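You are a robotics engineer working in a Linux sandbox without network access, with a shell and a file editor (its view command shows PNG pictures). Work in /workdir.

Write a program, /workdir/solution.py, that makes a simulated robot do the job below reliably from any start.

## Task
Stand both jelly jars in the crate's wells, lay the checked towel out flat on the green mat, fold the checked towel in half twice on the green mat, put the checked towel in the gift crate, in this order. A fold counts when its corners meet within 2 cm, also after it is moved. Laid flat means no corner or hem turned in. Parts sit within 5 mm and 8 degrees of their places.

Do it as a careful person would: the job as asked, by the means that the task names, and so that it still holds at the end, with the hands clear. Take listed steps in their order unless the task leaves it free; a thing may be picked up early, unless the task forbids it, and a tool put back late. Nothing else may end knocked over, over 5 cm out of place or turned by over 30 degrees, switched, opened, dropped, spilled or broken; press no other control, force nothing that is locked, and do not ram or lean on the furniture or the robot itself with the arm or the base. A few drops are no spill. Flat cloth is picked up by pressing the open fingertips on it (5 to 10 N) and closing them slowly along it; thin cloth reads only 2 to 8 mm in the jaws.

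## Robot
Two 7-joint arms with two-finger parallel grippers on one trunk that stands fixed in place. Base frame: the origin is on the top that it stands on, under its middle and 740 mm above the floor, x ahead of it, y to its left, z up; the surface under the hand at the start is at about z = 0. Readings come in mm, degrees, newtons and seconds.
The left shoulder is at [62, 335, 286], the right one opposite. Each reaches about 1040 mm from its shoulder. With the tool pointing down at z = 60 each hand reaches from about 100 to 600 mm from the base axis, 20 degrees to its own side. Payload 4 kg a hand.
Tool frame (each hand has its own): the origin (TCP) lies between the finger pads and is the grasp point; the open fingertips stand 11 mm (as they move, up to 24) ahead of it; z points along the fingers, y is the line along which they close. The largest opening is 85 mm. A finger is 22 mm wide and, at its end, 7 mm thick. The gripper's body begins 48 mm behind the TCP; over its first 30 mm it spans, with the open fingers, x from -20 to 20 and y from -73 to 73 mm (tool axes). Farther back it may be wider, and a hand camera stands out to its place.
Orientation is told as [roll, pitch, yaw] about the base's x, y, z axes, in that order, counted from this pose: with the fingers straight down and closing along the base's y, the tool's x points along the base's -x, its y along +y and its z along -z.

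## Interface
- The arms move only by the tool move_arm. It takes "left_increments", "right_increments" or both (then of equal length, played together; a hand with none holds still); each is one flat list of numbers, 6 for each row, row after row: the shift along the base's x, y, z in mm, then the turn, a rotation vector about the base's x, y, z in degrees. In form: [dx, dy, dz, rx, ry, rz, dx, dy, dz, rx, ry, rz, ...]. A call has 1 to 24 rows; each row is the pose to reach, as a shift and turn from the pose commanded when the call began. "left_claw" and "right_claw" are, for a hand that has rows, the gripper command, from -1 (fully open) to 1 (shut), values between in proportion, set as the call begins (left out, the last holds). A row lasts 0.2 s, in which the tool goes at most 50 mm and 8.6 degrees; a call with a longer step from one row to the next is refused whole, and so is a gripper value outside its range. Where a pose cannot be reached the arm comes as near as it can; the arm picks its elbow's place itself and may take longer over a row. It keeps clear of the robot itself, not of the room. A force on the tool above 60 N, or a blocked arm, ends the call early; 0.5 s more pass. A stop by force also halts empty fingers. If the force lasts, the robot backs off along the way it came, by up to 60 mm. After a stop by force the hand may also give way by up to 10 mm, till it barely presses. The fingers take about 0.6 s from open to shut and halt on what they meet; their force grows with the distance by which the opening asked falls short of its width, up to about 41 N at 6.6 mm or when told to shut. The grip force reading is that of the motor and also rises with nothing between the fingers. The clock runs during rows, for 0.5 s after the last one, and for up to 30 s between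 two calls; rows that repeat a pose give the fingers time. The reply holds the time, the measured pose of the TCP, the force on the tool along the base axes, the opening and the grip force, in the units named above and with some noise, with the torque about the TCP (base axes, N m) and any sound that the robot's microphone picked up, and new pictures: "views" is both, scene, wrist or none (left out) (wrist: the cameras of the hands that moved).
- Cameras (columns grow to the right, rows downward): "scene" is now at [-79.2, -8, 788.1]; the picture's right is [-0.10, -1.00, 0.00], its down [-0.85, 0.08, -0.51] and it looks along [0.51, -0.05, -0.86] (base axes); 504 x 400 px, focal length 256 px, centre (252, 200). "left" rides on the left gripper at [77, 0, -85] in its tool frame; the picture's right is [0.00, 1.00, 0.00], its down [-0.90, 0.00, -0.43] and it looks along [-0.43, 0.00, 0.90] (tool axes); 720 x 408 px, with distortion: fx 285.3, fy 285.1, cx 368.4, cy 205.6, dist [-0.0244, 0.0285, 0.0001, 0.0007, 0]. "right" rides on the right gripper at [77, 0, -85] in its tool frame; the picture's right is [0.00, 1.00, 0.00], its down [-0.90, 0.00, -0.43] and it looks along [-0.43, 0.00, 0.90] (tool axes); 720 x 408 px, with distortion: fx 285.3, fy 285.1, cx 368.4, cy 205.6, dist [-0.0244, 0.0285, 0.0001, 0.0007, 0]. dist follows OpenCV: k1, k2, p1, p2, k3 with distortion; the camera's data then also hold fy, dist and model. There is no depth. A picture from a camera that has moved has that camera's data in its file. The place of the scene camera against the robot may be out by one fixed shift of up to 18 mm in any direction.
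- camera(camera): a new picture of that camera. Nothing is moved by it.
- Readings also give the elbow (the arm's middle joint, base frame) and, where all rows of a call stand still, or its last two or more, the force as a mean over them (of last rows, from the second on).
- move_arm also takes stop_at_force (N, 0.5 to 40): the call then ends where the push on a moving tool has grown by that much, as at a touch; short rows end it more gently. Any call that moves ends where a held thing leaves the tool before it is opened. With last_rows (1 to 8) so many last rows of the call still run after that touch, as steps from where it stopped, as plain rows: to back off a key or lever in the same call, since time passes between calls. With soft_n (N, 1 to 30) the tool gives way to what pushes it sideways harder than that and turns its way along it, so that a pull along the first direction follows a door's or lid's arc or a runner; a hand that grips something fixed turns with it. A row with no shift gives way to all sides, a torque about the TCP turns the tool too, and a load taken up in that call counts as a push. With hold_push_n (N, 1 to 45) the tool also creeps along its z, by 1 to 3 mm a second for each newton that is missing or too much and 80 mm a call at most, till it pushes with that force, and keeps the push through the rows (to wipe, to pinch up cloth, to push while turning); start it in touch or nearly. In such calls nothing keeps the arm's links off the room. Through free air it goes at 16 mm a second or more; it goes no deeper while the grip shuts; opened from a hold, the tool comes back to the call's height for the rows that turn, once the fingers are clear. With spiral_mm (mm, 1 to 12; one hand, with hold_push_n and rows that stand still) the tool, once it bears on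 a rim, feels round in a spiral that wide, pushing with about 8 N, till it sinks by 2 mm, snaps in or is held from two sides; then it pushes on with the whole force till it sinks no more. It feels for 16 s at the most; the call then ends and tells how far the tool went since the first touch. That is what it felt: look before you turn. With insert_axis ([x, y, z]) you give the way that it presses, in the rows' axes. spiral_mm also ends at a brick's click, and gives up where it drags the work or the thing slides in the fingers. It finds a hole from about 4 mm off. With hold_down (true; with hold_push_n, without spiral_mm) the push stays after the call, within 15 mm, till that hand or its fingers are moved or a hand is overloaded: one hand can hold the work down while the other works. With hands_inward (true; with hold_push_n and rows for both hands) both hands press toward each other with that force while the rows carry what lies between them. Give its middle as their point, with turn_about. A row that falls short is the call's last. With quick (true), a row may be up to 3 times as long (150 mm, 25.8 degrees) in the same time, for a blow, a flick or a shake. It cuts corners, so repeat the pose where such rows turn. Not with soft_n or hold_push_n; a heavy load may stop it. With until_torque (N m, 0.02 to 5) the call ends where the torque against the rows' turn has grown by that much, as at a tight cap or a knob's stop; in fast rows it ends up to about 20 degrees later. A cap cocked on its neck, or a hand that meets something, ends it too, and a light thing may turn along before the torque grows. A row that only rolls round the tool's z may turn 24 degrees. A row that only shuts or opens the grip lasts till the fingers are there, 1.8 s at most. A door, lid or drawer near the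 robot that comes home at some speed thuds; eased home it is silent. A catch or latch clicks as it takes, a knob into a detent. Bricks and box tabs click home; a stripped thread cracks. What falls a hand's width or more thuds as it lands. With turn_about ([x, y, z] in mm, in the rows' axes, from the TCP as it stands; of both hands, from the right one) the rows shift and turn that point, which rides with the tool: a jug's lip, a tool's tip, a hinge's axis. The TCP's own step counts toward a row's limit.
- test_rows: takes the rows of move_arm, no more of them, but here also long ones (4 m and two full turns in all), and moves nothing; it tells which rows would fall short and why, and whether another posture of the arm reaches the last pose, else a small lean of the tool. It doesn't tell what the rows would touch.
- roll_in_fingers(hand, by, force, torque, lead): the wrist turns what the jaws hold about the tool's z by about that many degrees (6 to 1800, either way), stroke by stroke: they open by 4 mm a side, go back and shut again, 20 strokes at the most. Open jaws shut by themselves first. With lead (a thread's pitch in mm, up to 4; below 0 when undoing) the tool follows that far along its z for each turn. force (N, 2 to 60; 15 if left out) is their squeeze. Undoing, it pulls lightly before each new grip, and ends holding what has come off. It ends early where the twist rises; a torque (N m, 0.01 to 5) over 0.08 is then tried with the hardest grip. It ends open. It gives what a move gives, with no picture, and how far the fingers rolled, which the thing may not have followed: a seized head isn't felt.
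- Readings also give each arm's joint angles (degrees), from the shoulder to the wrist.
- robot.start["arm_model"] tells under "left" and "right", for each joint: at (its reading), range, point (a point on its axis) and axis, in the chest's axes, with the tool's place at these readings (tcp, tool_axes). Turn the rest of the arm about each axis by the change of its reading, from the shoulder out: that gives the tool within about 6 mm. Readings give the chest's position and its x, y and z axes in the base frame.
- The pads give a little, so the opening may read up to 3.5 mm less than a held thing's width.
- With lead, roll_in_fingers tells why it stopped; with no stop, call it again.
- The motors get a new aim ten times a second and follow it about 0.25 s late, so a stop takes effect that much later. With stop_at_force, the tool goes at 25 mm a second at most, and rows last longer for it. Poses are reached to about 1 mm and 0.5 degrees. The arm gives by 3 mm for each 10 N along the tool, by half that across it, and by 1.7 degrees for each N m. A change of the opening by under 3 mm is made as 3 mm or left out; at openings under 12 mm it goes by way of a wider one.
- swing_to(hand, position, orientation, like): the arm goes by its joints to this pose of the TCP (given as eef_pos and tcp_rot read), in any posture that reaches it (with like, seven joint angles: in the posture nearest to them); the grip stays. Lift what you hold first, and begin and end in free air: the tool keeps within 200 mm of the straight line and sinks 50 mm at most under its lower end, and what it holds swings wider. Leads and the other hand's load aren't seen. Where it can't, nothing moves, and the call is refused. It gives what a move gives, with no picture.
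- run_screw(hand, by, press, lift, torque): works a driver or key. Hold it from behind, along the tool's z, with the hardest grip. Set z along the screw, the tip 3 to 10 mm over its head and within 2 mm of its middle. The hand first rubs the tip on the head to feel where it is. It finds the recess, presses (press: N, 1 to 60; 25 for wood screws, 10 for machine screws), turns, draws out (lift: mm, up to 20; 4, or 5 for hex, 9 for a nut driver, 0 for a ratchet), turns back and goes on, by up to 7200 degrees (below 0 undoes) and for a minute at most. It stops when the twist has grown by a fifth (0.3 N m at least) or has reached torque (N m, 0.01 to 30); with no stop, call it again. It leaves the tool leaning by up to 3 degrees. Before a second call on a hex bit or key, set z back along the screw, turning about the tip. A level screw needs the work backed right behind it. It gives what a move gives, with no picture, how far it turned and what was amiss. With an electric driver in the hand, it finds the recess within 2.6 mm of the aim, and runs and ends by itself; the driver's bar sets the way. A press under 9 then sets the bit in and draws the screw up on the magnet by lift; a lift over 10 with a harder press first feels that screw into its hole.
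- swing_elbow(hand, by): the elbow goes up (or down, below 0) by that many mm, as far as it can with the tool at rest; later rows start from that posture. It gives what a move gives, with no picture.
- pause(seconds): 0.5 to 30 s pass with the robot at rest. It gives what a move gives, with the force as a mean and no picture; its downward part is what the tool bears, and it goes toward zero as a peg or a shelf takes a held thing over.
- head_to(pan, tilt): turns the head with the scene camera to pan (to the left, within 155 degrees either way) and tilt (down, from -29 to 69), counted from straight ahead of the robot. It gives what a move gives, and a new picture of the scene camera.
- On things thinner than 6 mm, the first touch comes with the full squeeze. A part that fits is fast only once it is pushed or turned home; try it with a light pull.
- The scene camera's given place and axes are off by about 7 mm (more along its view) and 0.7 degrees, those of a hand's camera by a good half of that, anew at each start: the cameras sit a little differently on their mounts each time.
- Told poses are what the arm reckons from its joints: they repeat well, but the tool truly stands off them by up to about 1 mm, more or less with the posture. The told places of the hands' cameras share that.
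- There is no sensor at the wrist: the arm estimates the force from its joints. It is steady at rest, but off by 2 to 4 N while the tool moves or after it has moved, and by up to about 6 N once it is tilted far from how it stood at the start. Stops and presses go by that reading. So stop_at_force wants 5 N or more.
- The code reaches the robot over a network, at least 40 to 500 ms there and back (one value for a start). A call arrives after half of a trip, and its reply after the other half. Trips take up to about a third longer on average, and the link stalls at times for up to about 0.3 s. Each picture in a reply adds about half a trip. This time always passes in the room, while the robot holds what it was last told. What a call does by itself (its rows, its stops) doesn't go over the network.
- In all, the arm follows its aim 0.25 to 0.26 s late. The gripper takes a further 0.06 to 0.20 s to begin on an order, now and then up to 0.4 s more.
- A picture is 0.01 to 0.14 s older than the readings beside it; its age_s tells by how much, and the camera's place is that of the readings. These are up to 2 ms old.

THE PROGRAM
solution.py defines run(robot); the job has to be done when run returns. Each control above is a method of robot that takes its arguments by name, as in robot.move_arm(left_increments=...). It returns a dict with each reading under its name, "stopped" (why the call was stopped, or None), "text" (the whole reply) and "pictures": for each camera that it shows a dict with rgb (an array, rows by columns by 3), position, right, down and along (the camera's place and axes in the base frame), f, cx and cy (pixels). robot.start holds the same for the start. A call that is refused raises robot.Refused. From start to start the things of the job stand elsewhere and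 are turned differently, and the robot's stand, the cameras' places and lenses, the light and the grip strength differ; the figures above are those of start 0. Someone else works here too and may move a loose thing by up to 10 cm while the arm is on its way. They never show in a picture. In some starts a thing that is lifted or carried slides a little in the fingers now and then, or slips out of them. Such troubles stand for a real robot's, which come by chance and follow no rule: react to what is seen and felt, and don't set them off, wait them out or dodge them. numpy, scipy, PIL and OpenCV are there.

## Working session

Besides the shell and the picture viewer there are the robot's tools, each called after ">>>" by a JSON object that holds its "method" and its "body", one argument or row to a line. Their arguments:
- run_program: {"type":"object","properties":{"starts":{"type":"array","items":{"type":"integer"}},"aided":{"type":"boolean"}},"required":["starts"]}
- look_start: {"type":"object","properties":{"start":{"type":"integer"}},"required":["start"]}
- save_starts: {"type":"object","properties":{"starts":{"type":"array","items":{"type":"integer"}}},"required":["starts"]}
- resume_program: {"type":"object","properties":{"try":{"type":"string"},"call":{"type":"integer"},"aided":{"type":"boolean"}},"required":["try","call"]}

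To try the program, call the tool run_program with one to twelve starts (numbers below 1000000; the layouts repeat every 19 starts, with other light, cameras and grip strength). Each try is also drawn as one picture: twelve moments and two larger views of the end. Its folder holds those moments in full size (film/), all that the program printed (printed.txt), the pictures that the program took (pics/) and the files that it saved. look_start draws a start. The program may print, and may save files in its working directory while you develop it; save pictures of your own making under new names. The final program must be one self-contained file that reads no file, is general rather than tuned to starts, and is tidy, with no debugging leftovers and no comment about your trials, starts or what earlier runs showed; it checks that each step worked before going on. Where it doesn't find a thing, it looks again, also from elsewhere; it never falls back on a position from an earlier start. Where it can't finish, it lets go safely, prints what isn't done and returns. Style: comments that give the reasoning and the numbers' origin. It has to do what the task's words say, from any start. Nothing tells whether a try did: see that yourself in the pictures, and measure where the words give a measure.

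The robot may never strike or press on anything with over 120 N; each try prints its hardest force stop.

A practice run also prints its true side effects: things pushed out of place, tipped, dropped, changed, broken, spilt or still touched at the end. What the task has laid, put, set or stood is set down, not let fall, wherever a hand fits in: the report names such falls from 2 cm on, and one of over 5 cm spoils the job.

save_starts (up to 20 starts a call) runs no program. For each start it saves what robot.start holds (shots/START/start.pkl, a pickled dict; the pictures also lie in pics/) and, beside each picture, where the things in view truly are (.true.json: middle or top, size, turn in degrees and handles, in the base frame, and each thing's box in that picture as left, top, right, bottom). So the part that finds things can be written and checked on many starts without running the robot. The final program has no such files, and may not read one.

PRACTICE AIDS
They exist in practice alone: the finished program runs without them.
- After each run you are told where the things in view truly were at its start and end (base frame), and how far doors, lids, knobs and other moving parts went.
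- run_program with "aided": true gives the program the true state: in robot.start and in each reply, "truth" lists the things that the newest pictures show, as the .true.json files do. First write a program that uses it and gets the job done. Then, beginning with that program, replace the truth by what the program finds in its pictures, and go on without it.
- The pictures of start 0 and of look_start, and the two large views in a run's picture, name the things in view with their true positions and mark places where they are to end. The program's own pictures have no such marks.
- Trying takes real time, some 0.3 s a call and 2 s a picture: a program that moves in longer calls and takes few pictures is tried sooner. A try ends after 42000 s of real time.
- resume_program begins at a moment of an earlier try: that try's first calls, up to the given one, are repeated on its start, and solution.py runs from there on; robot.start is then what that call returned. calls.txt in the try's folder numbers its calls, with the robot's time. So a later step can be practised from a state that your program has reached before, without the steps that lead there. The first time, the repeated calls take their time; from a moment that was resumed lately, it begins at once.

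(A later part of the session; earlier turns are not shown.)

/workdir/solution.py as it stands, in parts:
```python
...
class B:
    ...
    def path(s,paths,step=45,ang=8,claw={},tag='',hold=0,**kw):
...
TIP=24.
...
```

View /workdir/view/a.png

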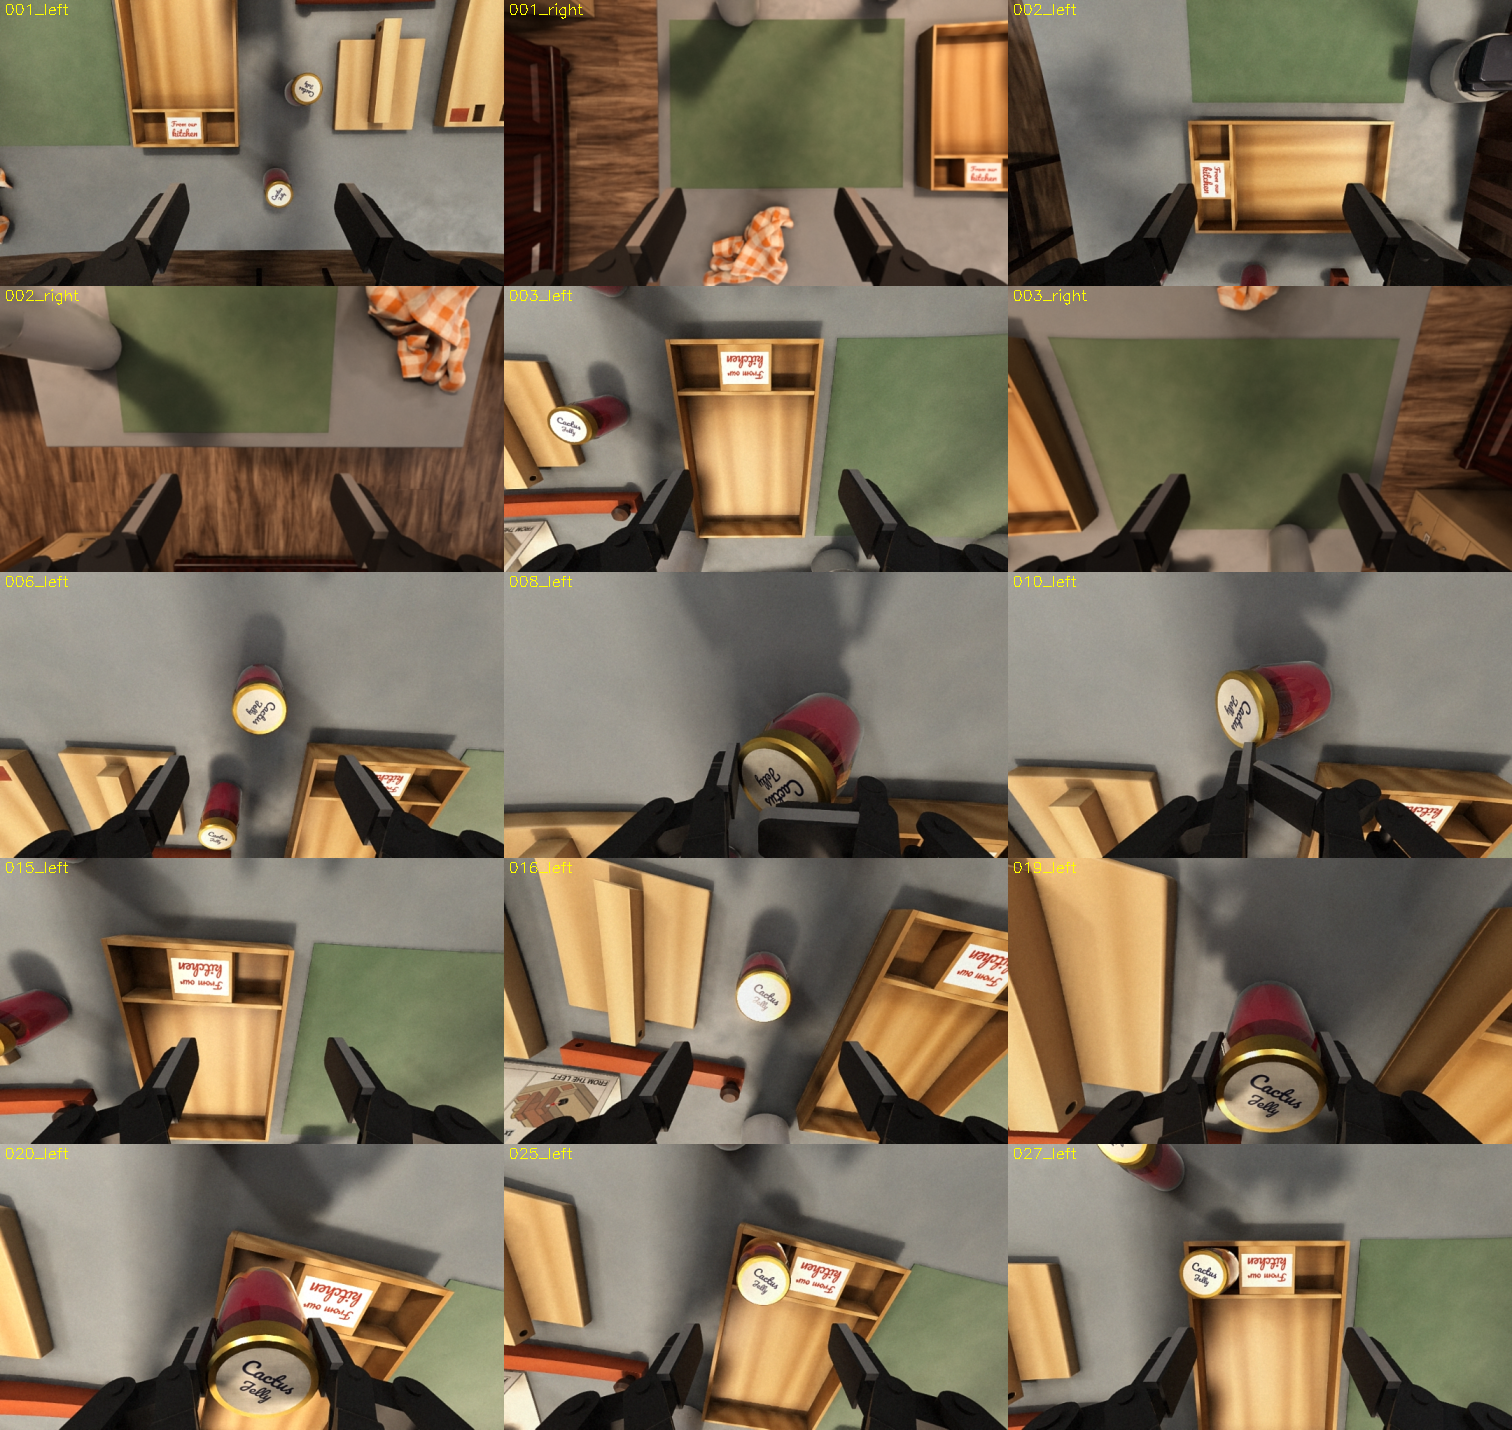

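```bash
cd /workdir; cat > dev/ylib.py <<'E'
import numpy as np, time, pickle, json
from scipy.spatial.transform import Rotation as Rot
R0=np.diag([-1.,1,-1]); TIP=26.
HANDS=('left','right'); SH={'left':np.array([62.,335,286]),'right':np.array([62.,-335,286])}
LOG=open('log.txt','w')
def log(*a):
    print(*a,file=LOG,flush=True)
np.set_printoptions(precision=1,suppress=True,linewidth=200)
def unit(v): v=np.array(v,float); return v/np.linalg.norm(v)
def dirv(a): return np.array([np.cos(np.radians(a)),np.sin(np.radians(a))])
def ang(v): return np.degrees(np.arctan2(v[1],v[0]))
def P(xy,z,yaw,lean=(0,0)): return np.array([xy[0],xy[1],z,yaw,lean[0],lean[1]],float)
def frame(q):
    R=(Rot.from_rotvec([-q[5],q[4],0],degrees=True)*Rot.from_euler('z',q[3],degrees=True)).as_matrix()@R0
    return q[:3]-TIP*R[:,2],R
def eye(pos,yaw,pitch):
    q=P([0,0],0,yaw,pitch*dirv(yaw)); p,R=frame(q); q[:3]+=np.array(pos)-(p+R@[77,0,-85]); return q
def claw_for(w): return float(np.clip(1-2*w/85,-1,1))
class B:
    def __init__(s,robot):
        s.r=robot; s.st=robot.start; s.n=0; s.truth={}; s.note(robot.start)
    def note(s,st):
        for t in st.get('truth',[]): s.truth[t['name']+('_top' if t['name']=='gift crate' and 'top' in t else '')]=t
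    def tcp(s,h): return np.array(s.st[h+'_eef_pos'],float), Rot.from_euler('xyz',s.st[h+'_tcp_rot'],degrees=True).as_matrix()@R0
    def pose(s,h):
        p,R=s.tcp(h); u=-R[:,2]; t=np.degrees(np.arccos(np.clip(u[2],-1,1))); l=t*u[:2]/max(1e-9,np.hypot(*u[:2]))
        Y=Rot.from_rotvec([l[1],-l[0],0],degrees=True).as_matrix()@R@R0
        mid=130 if h=='left' else -130
        return P(p+TIP*R[:,2],(p+TIP*R[:,2])[2],(ang(Y[:,0])-mid+180)%360-180+mid,l)
    def upd(s,st,tag=''):
        s.st=st; s.n+=1; s.note(st)
        log(s.n,tag,'t',st['time'],(st['stopped'] or '')[:90],*[f"{h[0]}:{s.pose(h)} F{st[h+'_contact_force']} w{st[h+'_grip_width']}" for h in HANDS], 'wall',round(time.time()%100000))
        if st.get('pictures'):
            t=s.truth['checked towel']; log('     towel',np.array(t['own_corners']).astype(int).tolist(),t['lies_open'],'top',t['top_z'],{k:v for k,v in t.items() if k not in('name','own_corners','lies_open','top_z','centre','corners')}, 'outline',np.array(t['corners']).astype(int).tolist())
            for c,p in st['pictures'].items():
                import cv2
                cv2.imwrite(f'p{s.n:03d}_{tag}_{c}.png',p['rgb'][...,::-1])
                json.dump({'cam':{k:np.array(v).tolist() for k,v in p.items() if k!='rgb'},'truth':st.get('truth')},open(f'p{s.n:03d}_{tag}_{c}.json','w'))
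        return st
    def corners(s): return np.array(s.truth['checked towel']['own_corners'],float)
    def move(s,paths,step=45,turn=7.5,w={},tag='',hold=0,views=None,**kw):
        paths={h:np.vstack([s.pose(h)]+[np.array(q) for q in way]) for h,way in paths.items()}
        L=max(len(v) for v in paths.values())
        paths={h:np.vstack([v]+[v[-1]]*(L-len(v))) for h,v in paths.items()}
        rows={h:[] for h in paths}
        for i in range(L-1):
            n=1
            for v in paths.values():
                d=v[i+1]-v[i]; a=np.hypot(d[3],np.hypot(d[4],d[5]))
                n=max(n,int(np.ceil((np.linalg.norm(d[:3])+TIP*np.radians(np.hypot(d[4],d[5])))/step)),int(np.ceil(a/turn)))
            for h,v in paths.items(): rows[h]+=[frame(v[i]+(v[i+1]-v[i])*k/n) for k in range(1,n+1)]
        for h in rows: rows[h]+=[frame(paths[h][-1])]*hold
        N=len(rows[h]); base={h:s.tcp(h) for h in paths}
        for a in range(0,N,24):
            args=dict(kw)
            if views and a+24>=N: args['views']=views
            for h in paths:
                p0,Ra=base[h]
                args[h+'_increments']=[round(float(v),3) for p,R in rows[h][a:a+24] for v in np.r_[p-p0,Rot.from_matrix(R@Ra.T).as_rotvec(degrees=True)]]
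                if h in w: args[h+'_claw']=claw_for(w[h])
                base[h]=rows[h][min(a+24,N)-1]
            s.upd(s.r.move_arm(**args),tag)
            if s.st['stopped']: break
        for h in paths:
            e=s.pose(h)-paths[h][-1]
            if not s.st['stopped'] and 'hold_push_n' not in kw and np.abs(e).max()>5: log('   SHORT',h,e,s.st['text'].split('\n')[-1][:200])
        return s.st
    def stay(s,hands,n=1,**kw): return s.move({h:[] for h in hands},hold=n,**kw)
    def cam(s,c,tag='cam'): return s.upd(s.r.camera(camera=c),tag)['pictures'][c]
def at(q,z=None,d=(0,0),dl=(0,0),dz=0):
    q=q.copy(); q[:2]+=d; q[4:]+=dl; q[2]+=dz
    if z is not None: q[2]=z
    return q
def reach_lean(h,xy,yaw,pref=0):
    best=None
    for t in range(-45,46):
        q=P(xy,2,yaw,t*dirv(yaw)); p,R=frame(q); r=np.linalg.norm(p-310*R[:,2]-SH[h])
        c=abs(t-pref)+5*max(0,272-r)+5*max(0,r-712)
        if best is None or c<best[0]: best=(c,q)
    return best[1]
def yaw_near(h,d,mid):
    return (ang(d)-90-mid+90)%180-90+mid
def pinch(b,Q,w,tag,z=3,push=7):
    b.move({h:[at(q,70)] for h,q in Q.items()},w={h:w for h in Q},views='wrist',tag=tag+'over')
    b.move({h:[at(q,z+6+11*np.sin(np.radians(np.hypot(*q[4:]))))] for h,q in Q.items()},tag=tag+'down',step=35)
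    b.stay(Q,5,hold_push_n=push,tag=tag+'press')
    b.stay(Q,3,w={h:0 for h in Q},hold_push_n=push,views='wrist',tag=tag+'shut')
E
cat > dev/e4.py <<'E'
STARTS={(569,264):0,(537,324):1,(558,366):2,(414,348):3,(558,291):4,(276,435):5,(602,305):6,(473,343):7,(602,107):8,(477,364):9,(503,331):10,(503,233):11,(502,411):12,(398,402):13,(352,363):14,(379,381):15,(236,285):16,(469,362):16,(262,369):17,(502,362):18}
def which(robot):
    for t in robot.start['truth']:
        if 'jar' in t['name'] and tuple(int(v) for v in t['centre'][:2]) in STARTS: return STARTS[tuple(int(v) for v in t['centre'][:2])]
def look(b,M,tag,park=True):
    up={h:[at(b.pose(h),110)] for h in HANDS}
    up['right'].append(eye([M[0]+70,M[1]-20,470],0,22)); up['left'].append(P([M[0]+120,M[1]+330],260,60))
    b.move(up,views='both',tag=tag,w={'left':60,'right':60})
def corner_pose(h,C,e,n,var,mid):
    e,n=unit(e),unit(n)
    a,c,w,d={0:(16,8,44,n),1:(16,14,70,n),2:(16,28,40,n),3:(12,12,56,e+n),4:(17,17,56,e-n),5:(16,16,50,n)}[var]
    q=reach_lean(h,C[:2]+a*e+c*n,yaw_near(h,d,mid))
    return q,w
def run(robot):
    b=B(robot); k=which(robot); var=[0,1,3,9,14,5,10,15,4,7,11,6].index(k)%6; log('start',k,'var',var)
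    M=np.array(b.truth['green mat']['top'][:2]); K=np.array(b.truth['gift crate_top']['top'][:2])
    for it in range(3):
        c=b.corners(); m=np.array(b.truth['checked towel']['centre'])
        if it==0:
            Q={}
            for h,C in (('left',c[2]),('right',c[1])):
                u=unit((m-C)[:2]); Q[h]=reach_lean(h,C[:2]+14*u,yaw_near(h,[-u[1],u[0]],90 if h=='left' else -90),0)
            Q['left']=reach_lean('left',Q['left'][:2],120,15); Q['right']=reach_lean('right',Q['right'][:2],-80,15)
            b.move({'left':[at(Q['left'],250,d=(-60,120))],'right':[at(Q['right'],250,d=(0,-40))]},tag='near')
            pinch(b,Q,44,'u0')
        else:
            e=unit((c[1]-c[2])[:2]); n=np.array([-e[1],e[0]]); Q={}
            for h,C,s in (('left',c[2],1),('right',c[1],-1)): Q[h],w=corner_pose(h,C,s*e,n,var,90*s)
            b.move({h:[at(q,200)] for h,q in Q.items()},tag='near')
            pinch(b,Q,w,f'u{it}')
        yc=M[1]+30; yw={h:(Q[h][3] if it else 90*(1 if h=='left' else -1)) for h in HANDS}
        def pair(x,z,half,lr=(0,-30),ll=(0,10)): return {'left':P([x,yc+half],z,yw['left'],ll),'right':P([x,yc-half],z,yw['right'],lr)}
        A=pair(M[0]+220,350,165)
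        b.move({h:[at(Q[h],120),A[h]] for h in HANDS},tag='lift',views='scene')
        b.move({h:[q] for h,q in pair(M[0]+220,350,235).items()},stop_at_force=5,step=10,tag='stretch',views='scene')
        half=(b.pose('left')[1]-b.pose('right')[1])/2-3
        b.move({h:[pair(M[0]+220+dx,350+dz,half)[h] for dx,dz in ((-50,20),(30,-20),(-50,20),(30,-20),(0,0))] for h in HANDS},step=140,turn=20,quick=True,hold=3,tag='shake',views='scene')
        lr=(12,-33)
        b.move({h:[pair(x,z,half,l)[h] for x,z,l in ((M[0]+230,290,(0,-30)),(M[0]+20,90,(0,-33)),(M[0]-105,14,lr))] for h in HANDS},step=35,tag='lay',views='both')
        b.stay(HANDS,2,w={'left':50,'right':50},tag='open',views='wrist')
        look(b,M,f'flat{it}')
        t=b.truth['checked towel']; print('lay',it,t['lies_open'],b.corners().astype(int).tolist())
        if t['lies_open']>0.93: break
    else: return
    # fold 1
    c=b.corners(); n=unit((c[0]+c[3]-c[1]-c[2])[:2]); e=unit((c[1]-c[2])[:2]); Q={}; G={}
    for h,C,T,s in (('left',c[2],c[3],1),('right',c[1],c[0],-1)):
        Q[h],w=corner_pose(h,C,s*e,n,var,90*s); G[h]=T[:2]+((Q[h][:2]-C[:2])@e)*e-14*n
    b.move({h:[at(q,200)] for h,q in Q.items()},tag='near')
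    pinch(b,Q,w,'f1')
    def arc(h,f,z,l): q=at(Q[h],z,dl=l*n); q[:2]+=(G[h]-Q[h][:2])*f; return q
    b.move({h:[arc(h,.08,45,0),arc(h,.4,125,8)] for h in HANDS},step=30,tag='f1mid',views='both')
    b.move({h:[arc(h,.6,115,15),arc(h,.92,40,25),arc(h,1,18,25)] for h in HANDS},step=30,tag='f1end',views='wrist')
    b.stay(HANDS,2,w={'left':30,'right':30},tag='f1open',views='wrist')
    b.move({h:[at(b.pose(h),d=25*n,dz=15)] for h in HANDS},step=20,tag='f1back')
    look(b,M,'fold1')
    c=b.corners(); print('fold1',c.astype(int).tolist(),np.linalg.norm(c[2]-c[3]).round(),np.linalg.norm(c[1]-c[0]).round())
    # fold 2, one hand, right end to the left
    A=(c[0]+c[1])[:2]/2; Bq=(c[2]+c[3])[:2]/2; n=unit(Bq-A); e=np.array([-n[1],n[0]])
    a,cc,w={0:(65,8,44),1:(65,14,70),2:(65,28,40),3:(45,12,56),4:(55,20,80),5:(55,16,50)}[var]
    q=reach_lean('right',A+a*e+cc*n,yaw_near('right',n,-180)); G=Bq+a*e-14*n; Q={'right':q}; G={'right':G}
    b.move({'right':[at(q,200)],'left':[P([M[0]+120,M[1]+520],260,60)]},tag='near')
    pinch(b,Q,w,'f2',z=5); h='right'
    b.move({h:[arc(h,.06,45,0),arc(h,.43,195,8)]},step=30,tag='f2mid',views='both')
    b.move({h:[arc(h,.57,185,12),arc(h,.94,45,25),arc(h,1,22,25)]},step=30,tag='f2end',views='both')
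    b.stay([h],2,w={h:30},tag='f2open',views='wrist')
    b.move({h:[at(b.pose(h),d=25*n,dz=20)]},step=20,tag='f2back')
    look(b,M,'fold2')
    c=b.corners(); print('fold2',c.astype(int).tolist(),np.linalg.norm(c[:,None]-c,axis=2).max().round())
E
cat dev/ylib.py dev/e4.py > solution.py; cat > dev/mock.py <<'E'
import sys, pickle, json, numpy as np, os, importlib.util, tempfile
from scipy.spatial.transform import Rotation as Rot
sys.path.insert(0,'/workdir/dev'); import kin
R0=np.diag([-1.,1,-1])
class Refused(Exception): pass
class Mock:
    Refused=Refused
    def __init__(s,k,truth=True):
        s.start=pickle.load(open(f'/workdir/shots/{k}/start.pkl','rb'))
        if truth: s.start['truth']=json.load(open(f'/workdir/shots/{k}/pics/000_scene.true.json'))['things']
        s.st=dict(s.start); s.q={h:np.array(s.start[h+'_joint angles']) for h in('left','right')}; s.n=0; s.hook=None
    def move_arm(s,**k):
        st=dict(s.st); st['pictures']={}; s.n+=1; m=3 if k.get('quick') else 1
        for h in('left','right'):
            if h+'_increments' not in k: continue
            rows=np.array(k[h+'_increments']).reshape(-1,6); assert 1<=len(rows)<=24
            p0=np.array(st[h+'_eef_pos']); Ra=Rot.from_euler('xyz',st[h+'_tcp_rot'],degrees=True); last=np.zeros(6); worst=0
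            for r in rows:
                assert np.linalg.norm(r[:3]-last[:3])<=50*m,(s.n,r,last)
                assert np.degrees((Rot.from_rotvec(r[3:],degrees=True)*Rot.from_rotvec(last[3:],degrees=True).inv()).magnitude())<=8.6*m,(s.n,r,last)
                last=r; R=Rot.from_rotvec(r[3:],degrees=True)*Ra
                s.q[h],e=kin.ik(h,p0+r[:3],R.as_matrix()@R0,s.q[h],25); worst=max(worst,e)
            if worst>3: print('   IK call',s.n,h,'err',round(worst),s.q[h].round(),(p0+r[:3]).round())
            st[h+'_eef_pos']=(p0+r[:3]).tolist(); st[h+'_tcp_rot']=R.as_euler('xyz',degrees=True).tolist()
            if h+'_claw' in k: st[h+'_grip_width']=max(2,(1-k[h+'_claw'])*42.5)
        st['time']=round(st['time']+0.2*len(rows)+0.7,1)
        if s.hook: s.hook(s,st,k)
        s.st=st; return st
def load():
    os.chdir(tempfile.mkdtemp()); sp=importlib.util.spec_from_file_location('sol','/workdir/solution.py'); m=importlib.util.module_from_spec(sp); sp.loader.exec_module(m); return m
E
cat > dev/m4.py <<'E'
import sys; sys.path.insert(0,'/workdir/dev'); from mock import *
m=load()
for k in [0,1,3,9,14,5,10,15,4,7,11,6]:
    r=Mock(k); M=np.array([t for t in r.start['truth'] if 'mat' in t['name']][0]['top'])
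    def hook(s,st,kw):
        if kw.get('right_claw')==m.claw_for(60) and kw.get('views'):
            s.c=getattr(s,'c',0)+1
            import copy; T=copy.deepcopy(st['truth']); t=[t for t in T if 'towel' in t['name']][0]
            x0=-115 if s.c<3 else 185
            t['own_corners']=(M+[[185,-195,0],[x0,-195,0],[x0,255,0],[185,255,0]]).tolist(); t['lies_open']=.5*s.c; st['truth']=T
    r.hook=hook; print('start',k); m.run(r); print('time',r.st['time'])
E
python3 dev/m4.py | grep -v "^lay\|^fold"
```

```text
start 0
time 98.4
start 1
time 98.0
start 3
time 97.4
start 9
time 93.4
start 14
time 103.0
start 5
   IK call 40 right err 206 [ 175.  -79.   89.   87.   80.   99. -116.] [415.  32.  46.]
   IK call 41 right err 210 [ 175.  -81.   89.   86.   81.  100. -117.] [415.  32.  46.]
   IK call 42 right err 232 [ 175.  -79.   89.   85.   79.   99. -119.] [415.  57.  66.]
   IK call 43 right err 233 [161. -58.  75.  81.  43. 117.  67.] [ 399. -181.  317.]
time 98.2
start 10
   IK call 40 right err 103 [ 175.  -79.   95.   97.   76.  101. -110.] [405. -68.  46.]
   IK call 41 right err 107 [ 175.  -80.   95.   97.   76.  101. -111.] [405. -68.  46.]
   IK call 42 right err 121 [ 175.  -78.   94.   96.   75.  100. -111.] [405. -43.  66.]
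   IK call 43 right err 113 [145. -56.  74.  87.  41. 117.  78.] [ 397. -281.  317.]
time 98.0
start 15
time 98.0
start 4
   IK call 40 right err 158 [ 175.  -75.   98.   92.   74.   95. -113.] [405. -18.  46.]
   IK call 41 right err 161 [ 175.  -76.   98.   92.   74.   95. -114.] [405. -18.  46.]
   IK call 42 right err 184 [ 175.  -74.   98.   89.   72.   94. -115.] [405.   7.  66.]
   IK call 43 right err 186 [153. -57.  74.  85.  42. 117.  71.] [ 397. -231.  317.]
time 97.2
start 7
time 93.4
start 11
time 103.0
start 6
time 98.0
```

>>> {"method": "run_program", "body": {
  "starts": [0,1,3,9,14,5,10,15,4,7,11,6],
  "aided": true
}}

```text
start 0: the program ran to its end; ended at 104 s after 35 calls; force stops 0; side effects: none; picture: runs/005_start0/film.png
truly, at the start (base frame, mm): cactus jelly jar middle [569.0, 264.0, 41.0], turned -40.0 degrees; cactus jelly jar middle [441.0, 357.0, 41.0], turned 64.0 degrees; checked towel middle [578.0, -309.0, 25.0], its own corners [[684.0, -408.0, 25.0], [593.0, -399.0, 1.0], [488.0, -209.0, 1.0], [617.0, -369.0, 46.0]], 19% lying open; green mat top [285.0, -220.0, 2.0], turned 90.0 degrees; gift crate top [269.0, 185.0, 5.0], turned 90.0 degrees; gift crate middle [303.0, 185.0, 20.0], turned 90.0 degrees
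truly, at the end (base frame, mm): cactus jelly jar middle [569.0, 264.0, 41.0], turned -40.0 degrees; cactus jelly jar middle [441.0, 357.0, 41.0], turned 64.0 degrees; checked towel middle [260.0, -434.0, 16.0], its own corners [[379.0, -401.0, 8.0], [222.0, -417.0, 9.0], [374.0, -393.0, 3.0], [413.0, -376.0, 12.0]], 27% lying open; green mat top [285.0, -220.0, 2.0], turned 90.0 degrees; gift crate top [269.0, 193.0, 5.0], turned 89.0 degrees; gift crate middle [303.0, 192.0, 20.0], turned 89.0 degrees
lay 0 0.2 [[644, -433, 3], [559, -391, 1], [491, -205, 1], [590, -382, 30]]
lay 1 0.34 [[480, -45, 5], [461, 40, 3], [166, 37, 8], [409, 2, 3]]
lay 2 0.27 [[379, -401, 8], [222, -417, 9], [374, -393, 3], [413, -376, 12]]

start 1: the program ran to its end; ended at 112 s after 33 calls; force stops 0; side effects: none; picture: runs/005_start1/film.png
truly, at the start (base frame, mm): cactus jelly jar middle [537.0, 324.0, 41.0], turned -132.0 degrees; cactus jelly jar middle [447.0, 370.0, 41.0], turned 177.0 degrees; checked towel middle [593.0, -257.0, 26.0], its own corners [[711.0, -332.0, 23.0], [637.0, -345.0, 1.0], [519.0, -190.0, 2.0], [674.0, -308.0, 37.0]], 19% lying open; green mat top [285.0, -220.0, 2.0], turned 90.0 degrees; gift crate top [269.0, 185.0, 5.0], turned 90.0 degrees; gift crate middle [303.0, 185.0, 20.0], turned 90.0 degrees
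truly, at the end (base frame, mm): cactus jelly jar middle [537.0, 324.0, 41.0], turned -132.0 degrees; cactus jelly jar middle [447.0, 370.0, 41.0], turned 177.0 degrees; checked towel middle [354.0, -431.0, 16.0], its own corners [[388.0, -348.0, 3.0], [199.0, -428.0, 11.0], [493.0, -541.0, -7.0], [446.0, -383.0, 3.0]], 35% lying open; green mat top [285.0, -220.0, 2.0], turned 90.0 degrees; gift crate top [245.0, 138.0, 6.0], turned 81.0 degrees; gift crate middle [279.0, 133.0, 21.0], turned 81.0 degrees
lay 0 0.73 [[426, -390, 3], [168, -396, 3], [184, 1, 3], [364, -111, 4]]
lay 1 0.33 [[483, -137, 2], [501, 31, 12], [194, 74, 1], [379, 79, 4]]
lay 2 0.35 [[388, -348, 3], [199, -428, 11], [493, -541, -7], [446, -383, 3]]

start 3: the program ran to its end; ended at 92 s after 33 calls; force stops 0; side effects: none; picture: runs/005_start3/film.png
truly, at the start (base frame, mm): cactus jelly jar middle [414.0, 348.0, 41.0], turned -21.0 degrees; cactus jelly jar middle [305.0, 411.0, 41.0], turned -103.0 degrees; checked towel middle [564.0, -214.0, 24.0], its own corners [[678.0, -309.0, 15.0], [581.0, -306.0, 11.0], [468.0, -123.0, 3.0], [620.0, -260.0, 58.0]], 20% lying open; green mat top [285.0, -220.0, 2.0], turned 90.0 degrees; gift crate top [269.0, 185.0, 5.0], turned 90.0 degrees; gift crate middle [303.0, 185.0, 20.0], turned 90.0 degrees
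truly, at the end (base frame, mm): cactus jelly jar middle [414.0, 348.0, 41.0], turned -21.0 degrees; cactus jelly jar middle [305.0, 411.0, 41.0], turned -103.0 degrees; checked towel middle [285.0, -167.0, 6.0], its own corners [[439.0, -374.0, 3.0], [149.0, -379.0, 3.0], [167.0, -7.0, 9.0], [423.0, 27.0, 3.0]], 89% lying open; green mat top [285.0, -220.0, 2.0], turned 90.0 degrees; gift crate top [269.0, 185.0, 5.0], turned 90.0 degrees; gift crate middle [303.0, 185.0, 20.0], turned 90.0 degrees
lay 0 0.76 [[441, -399, 3], [159, -398, 5], [159, 19, 4], [361, -156, 4]]
lay 1 0.92 [[438, -412, 3], [148, -409, 3], [155, -36, 20], [426, 23, 3]]
lay 2 0.89 [[439, -374, 3], [149, -379, 3], [167, -7, 9], [423, 27, 3]]

start 9: the program ran to its end; ended at 136 s after 35 calls; force stops 0; side effects: none; picture: runs/005_start9/film.png
truly, at the start (base frame, mm): cactus jelly jar middle [477.0, 364.0, 41.0], turned 172.0 degrees; cactus jelly jar middle [311.0, 368.0, 41.0], turned -85.0 degrees; checked towel middle [553.0, -285.0, 24.0], its own corners [[637.0, -416.0, 14.0], [543.0, -401.0, 1.0], [442.0, -173.0, 3.0], [610.0, -253.0, 54.0]], 23% lying open; green mat top [285.0, -220.0, 2.0], turned 90.0 degrees; gift crate top [269.0, 185.0, 5.0], turned 90.0 degrees; gift crate middle [303.0, 185.0, 20.0], turned 90.0 degrees
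truly, at the end (base frame, mm): cactus jelly jar middle [477.0, 364.0, 41.0], turned 172.0 degrees; cactus jelly jar middle [311.0, 368.0, 41.0], turned -85.0 degrees; checked towel middle [314.0, 60.0, 6.0], its own corners [[419.0, 18.0, 8.0], [311.0, -18.0, 4.0], [421.0, 62.0, 8.0], [400.0, 84.0, 1.0]], 27% lying open; green mat top [285.0, -220.0, 2.0], turned 90.0 degrees; gift crate top [240.0, 129.0, 12.0], turned 55.0 degrees; gift crate middle [268.0, 110.0, 28.0], turned 55.0 degrees
lay 0 0.47 [[389, -411, 19], [163, -426, 3], [461, -371, 3], [588, -309, 1]]
lay 1 0.28 [[399, -79, 3], [411, 81, 32], [265, 54, 4], [316, 17, 6]]
lay 2 0.27 [[419, 18, 8], [311, -18, 4], [421, 62, 8], [400, 84, 1]]

start 14: the program ran to its end; ended at 137 s after 35 calls; force stops 0; side effects: none; picture: runs/005_start14/film.png
truly, at the start (base frame, mm): cactus jelly jar middle [352.0, 363.0, 41.0], turned 134.0 degrees; cactus jelly jar middle [241.0, 369.0, 41.0], turned 99.0 degrees; checked towel middle [567.0, -307.0, 21.0], its own corners [[688.0, -391.0, 6.0], [610.0, -407.0, 1.0], [472.0, -226.0, 1.0], [613.0, -372.0, 38.0]], 21% lying open; green mat top [235.0, -270.0, 2.0], turned 90.0 degrees; gift crate top [219.0, 135.0, 5.0], turned 90.0 degrees; gift crate middle [253.0, 135.0, 20.0], turned 90.0 degrees
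truly, at the end (base frame, mm): cactus jelly jar middle [352.0, 363.0, 41.0], turned 134.0 degrees; cactus jelly jar middle [241.0, 369.0, 41.0], turned 99.0 degrees; checked towel middle [336.0, -453.0, 14.0], its own corners [[380.0, -461.0, 8.0], [98.0, -462.0, 6.0], [421.0, -440.0, 3.0], [530.0, -378.0, 1.0]], 42% lying open; green mat top [235.0, -270.0, 2.0], turned 90.0 degrees; gift crate top [219.0, 135.0, 5.0], turned 90.0 degrees; gift crate middle [253.0, 135.0, 20.0], turned 90.0 degrees
lay 0 0.42 [[387, -458, 11], [104, -469, 3], [421, -440, 3], [532, -372, 1]]
lay 1 0.42 [[380, -461, 8], [99, -464, 6], [421, -440, 3], [530, -378, 1]]
lay 2 0.42 [[380, -461, 8], [98, -462, 6], [421, -440, 3], [530, -378, 1]]

start 5: the program ran to its end; ended at 96 s after 33 calls; force stops 0; side effects: none; picture: runs/005_start5/film.png
truly, at the start (base frame, mm): cactus jelly jar middle [276.0, 435.0, 41.0], turned -103.0 degrees; cactus jelly jar middle [405.0, 373.0, 41.0], turned 177.0 degrees; checked towel middle [578.0, -328.0, 23.0], its own corners [[662.0, -442.0, 20.0], [566.0, -426.0, 1.0], [465.0, -234.0, 9.0], [634.0, -407.0, 37.0]], 21% lying open; green mat top [285.0, -220.0, 2.0], turned 90.0 degrees; gift crate top [269.0, 185.0, 5.0], turned 90.0 degrees; gift crate middle [303.0, 185.0, 20.0], turned 90.0 degrees
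truly, at the end (base frame, mm): cactus jelly jar middle [276.0, 435.0, 41.0], turned -103.0 degrees; cactus jelly jar middle [405.0, 373.0, 41.0], turned 177.0 degrees; checked towel middle [245.0, -187.0, 6.0], its own corners [[419.0, -355.0, 3.0], [150.0, -414.0, 16.0], [256.0, -14.0, 9.0], [293.0, 8.0, 7.0]], 72% lying open; green mat top [285.0, -220.0, 2.0], turned 90.0 degrees; gift crate top [269.0, 185.0, 5.0], turned 90.0 degrees; gift crate middle [303.0, 185.0, 20.0], turned 90.0 degrees
lay 0 0.86 [[459, -389, 3], [163, -401, 9], [176, 21, 3], [372, 15, 3]]
lay 1 0.83 [[438, -383, 3], [153, -399, 17], [185, 11, 9], [347, 15, 3]]
lay 2 0.72 [[419, -355, 3], [150, -414, 16], [256, -14, 9], [293, 8, 7]]

start 10: the program ran to its end; ended at 109 s after 37 calls; force stops 0; side effects: none; picture: runs/005_start10/film.png
truly, at the start (base frame, mm): cactus jelly jar middle [503.0, 331.0, 41.0], turned -52.0 degrees; cactus jelly jar middle [343.0, 267.0, 41.0], turned 154.0 degrees; checked towel middle [579.0, -367.0, 21.0], its own corners [[683.0, -474.0, 15.0], [629.0, -474.0, 19.0], [497.0, -275.0, 1.0], [633.0, -388.0, 48.0]], 23% lying open; green mat top [285.0, -320.0, 2.0], turned 90.0 degrees; gift crate top [269.0, 85.0, 5.0], turned 90.0 degrees; gift crate middle [303.0, 85.0, 20.0], turned 90.0 degrees
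truly, at the end (base frame, mm): cactus jelly jar middle [503.0, 331.0, 41.0], turned -52.0 degrees; cactus jelly jar middle [343.0, 267.0, 41.0], turned 154.0 degrees; checked towel middle [379.0, -487.0, 14.0], its own corners [[427.0, -526.0, 3.0], [152.0, -510.0, 3.0], [481.0, -448.0, 3.0], [511.0, -431.0, 28.0]], 43% lying open; green mat top [285.0, -320.0, 2.0], turned 90.0 degrees; gift crate top [269.0, 91.0, 5.0], turned 89.0 degrees; gift crate middle [303.0, 90.0, 20.0], turned 89.0 degrees
lay 0 0.42 [[430, -524, 4], [148, -516, 3], [482, -448, 3], [511, -431, 28]]
lay 1 0.43 [[427, -526, 4], [150, -518, 3], [482, -448, 3], [511, -431, 28]]
lay 2 0.43 [[427, -526, 3], [152, -510, 3], [481, -448, 3], [511, -431, 28]]

start 15: the program ran to its end; ended at 107 s after 35 calls; force stops 1, the hardest at 60 N; side effects: gift crate tipped; gift crate on the floor; picture: runs/005_start15/film.png
truly, at the start (base frame, mm): cactus jelly jar middle [379.0, 381.0, 41.0], turned -154.0 degrees; cactus jelly jar middle [271.0, 374.0, 41.0], turned -66.0 degrees; checked towel middle [562.0, -203.0, 24.0], its own corners [[684.0, -287.0, 26.0], [595.0, -287.0, 11.0], [426.0, -150.0, 3.0], [649.0, -240.0, 39.0]], 21% lying open; green mat top [285.0, -220.0, 2.0], turned 90.0 degrees; gift crate top [269.0, 185.0, 5.0], turned 90.0 degrees; gift crate middle [303.0, 185.0, 20.0], turned 90.0 degrees
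truly, at the end (base frame, mm): cactus jelly jar middle [379.0, 381.0, 41.0], turned -154.0 degrees; cactus jelly jar middle [271.0, 374.0, 41.0], turned -66.0 degrees; checked towel middle [448.0, -383.0, 17.0], its own corners [[631.0, -387.0, 1.0], [460.0, -430.0, 3.0], [286.0, -393.0, 3.0], [423.0, -397.0, 3.0]], 27% lying open; green mat top [285.0, -220.0, 2.0], turned 90.0 degrees; gift crate top [1095.0, -1234.0, -640.0], turned -107.0 degrees
lay 0 0.35 [[530, -82, 16], [463, 44, 3], [157, 40, 3], [399, 50, 3]]
lay 1 0.18 [[430, -412, 6], [448, -454, 68], [399, -433, 3], [440, -403, 3]]
lay 2 0.27 [[631, -387, 1], [460, -430, 3], [286, -393, 3], [423, -397, 3]]

start 4: the program ran to its end; ended at 93 s after 34 calls; force stops 0; side effects: none; picture: runs/005_start4/film.png
truly, at the start (base frame, mm): cactus jelly jar middle [558.0, 291.0, 41.0], turned 145.0 degrees; cactus jelly jar middle [402.0, 381.0, 41.0], turned -11.0 degrees; checked towel middle [635.0, -311.0, 22.0], its own corners [[726.0, -433.0, 18.0], [639.0, -435.0, 1.0], [592.0, -214.0, 1.0], [697.0, -307.0, 3.0]], 21% lying open; green mat top [285.0, -270.0, 2.0], turned 90.0 degrees; gift crate top [269.0, 135.0, 5.0], turned 90.0 degrees; gift crate middle [303.0, 135.0, 20.0], turned 90.0 degrees
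truly, at the end (base frame, mm): cactus jelly jar middle [558.0, 291.0, 41.0], turned 145.0 degrees; cactus jelly jar middle [402.0, 381.0, 41.0], turned -11.0 degrees; checked towel middle [367.0, -449.0, 16.0], its own corners [[413.0, -495.0, 16.0], [168.0, -473.0, 4.0], [444.0, -417.0, 3.0], [455.0, -286.0, 3.0]], 37% lying open; green mat top [285.0, -270.0, 2.0], turned 90.0 degrees; gift crate top [269.0, 135.0, 5.0], turned 90.0 degrees; gift crate middle [303.0, 135.0, 20.0], turned 90.0 degrees
lay 0 0.76 [[418, -401, 3], [144, -449, 3], [243, -38, 3], [334, 12, 3]]
lay 1 0.37 [[413, -495, 16], [168, -473, 4], [444, -417, 3], [455, -286, 3]]
lay 2 0.37 [[413, -495, 16], [168, -473, 4], [444, -417, 3], [455, -286, 3]]

start 7: the program ran to its end; ended at 92 s after 33 calls; force stops 0; side effects: none; picture: runs/005_start7/film.png
truly, at the start (base frame, mm): cactus jelly jar middle [473.0, 343.0, 41.0], turned 130.0 degrees; cactus jelly jar middle [281.0, 343.0, 41.0], turned -121.0 degrees; checked towel middle [612.0, -312.0, 19.0], its own corners [[735.0, -411.0, 16.0], [636.0, -414.0, 5.0], [522.0, -248.0, 1.0], [665.0, -242.0, 24.0]], 22% lying open; green mat top [285.0, -270.0, 2.0], turned 90.0 degrees; gift crate top [269.0, 135.0, 5.0], turned 90.0 degrees; gift crate middle [303.0, 135.0, 20.0], turned 90.0 degrees
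truly, at the end (base frame, mm): cactus jelly jar middle [473.0, 343.0, 41.0], turned 130.0 degrees; cactus jelly jar middle [281.0, 343.0, 41.0], turned -121.0 degrees; checked towel middle [230.0, -242.0, 13.0], its own corners [[321.0, -246.0, 3.0], [170.0, -422.0, 32.0], [151.0, -66.0, 24.0], [400.0, -109.0, 12.0]], 41% lying open; green mat top [285.0, -270.0, 2.0], turned 90.0 degrees; gift crate top [269.0, 135.0, 5.0], turned 90.0 degrees; gift crate middle [303.0, 135.0, 20.0], turned 90.0 degrees
lay 0 0.71 [[395, -378, 3], [129, -394, 35], [264, -65, 3], [297, 30, 8]]
lay 1 0.53 [[377, -295, 3], [155, -388, 27], [349, -131, 3], [262, -40, 12]]
lay 2 0.41 [[321, -246, 3], [170, -422, 32], [151, -66, 24], [400, -109, 12]]

start 11: the program ran to its end; ended at 117 s after 35 calls; force stops 0; side effects: none; picture: runs/005_start11/film.png
truly, at the start (base frame, mm): cactus jelly jar middle [503.0, 233.0, 41.0], turned 82.0 degrees; cactus jelly jar middle [267.0, 314.0, 41.0], turned -141.0 degrees; checked towel middle [531.0, -277.0, 20.0], its own corners [[663.0, -339.0, 12.0], [572.0, -373.0, 1.0], [395.0, -270.0, 3.0], [617.0, -300.0, 25.0]], 23% lying open; green mat top [235.0, -270.0, 2.0], turned 90.0 degrees; gift crate top [219.0, 135.0, 5.0], turned 90.0 degrees; gift crate middle [253.0, 135.0, 20.0], turned 90.0 degrees
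truly, at the end (base frame, mm): cactus jelly jar middle [503.0, 233.0, 41.0], turned 82.0 degrees; cactus jelly jar middle [267.0, 314.0, 41.0], turned -141.0 degrees; checked towel middle [236.0, -241.0, 8.0], its own corners [[368.0, -457.0, 3.0], [93.0, -426.0, 3.0], [116.0, -36.0, 15.0], [351.0, -138.0, 8.0]], 77% lying open; green mat top [235.0, -270.0, 2.0], turned 90.0 degrees; gift crate top [219.0, 135.0, 5.0], turned 90.0 degrees; gift crate middle [253.0, 135.0, 20.0], turned 90.0 degrees
lay 0 0.77 [[368, -457, 3], [93, -426, 3], [116, -36, 15], [351, -138, 8]]
lay 1 0.77 [[368, -457, 3], [93, -426, 3], [116, -36, 15], [351, -138, 8]]
lay 2 0.77 [[368, -457, 3], [93, -426, 3], [116, -36, 15], [351, -138, 8]]

start 6: the program ran to its end; ended at 87 s after 33 calls; force stops 0; side effects: none; picture: runs/005_start6/film.png
truly, at the start (base frame, mm): cactus jelly jar middle [602.0, 305.0, 41.0], turned 139.0 degrees; cactus jelly jar middle [216.0, 349.0, 41.0], turned 72.0 degrees; checked towel middle [526.0, -273.0, 22.0], its own corners [[584.0, -413.0, 12.0], [505.0, -369.0, 3.0], [470.0, -180.0, 3.0], [581.0, -290.0, 43.0]], 22% lying open; green mat top [285.0, -220.0, 2.0], turned 90.0 degrees; gift crate top [269.0, 185.0, 5.0], turned 90.0 degrees; gift crate middle [303.0, 185.0, 20.0], turned 90.0 degrees
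truly, at the end (base frame, mm): cactus jelly jar middle [602.0, 305.0, 41.0], turned 139.0 degrees; cactus jelly jar middle [216.0, 349.0, 41.0], turned 72.0 degrees; checked towel middle [338.0, -385.0, 16.0], its own corners [[257.0, -495.0, 3.0], [439.0, -450.0, 16.0], [420.0, -337.0, 3.0], [452.0, -402.0, 29.0]], 34% lying open; green mat top [285.0, -220.0, 2.0], turned 90.0 degrees; gift crate top [269.0, 185.0, 5.0], turned 90.0 degrees; gift crate middle [303.0, 185.0, 20.0], turned 90.0 degrees
lay 0 0.61 [[310, -434, 3], [303, -334, 3], [183, 43, 3], [361, -6, 3]]
lay 1 0.61 [[310, -434, 3], [303, -334, 3], [199, 49, 3], [361, -6, 3]]
lay 2 0.34 [[257, -495, 3], [439, -450, 16], [420, -337, 3], [452, -402, 29]]
```

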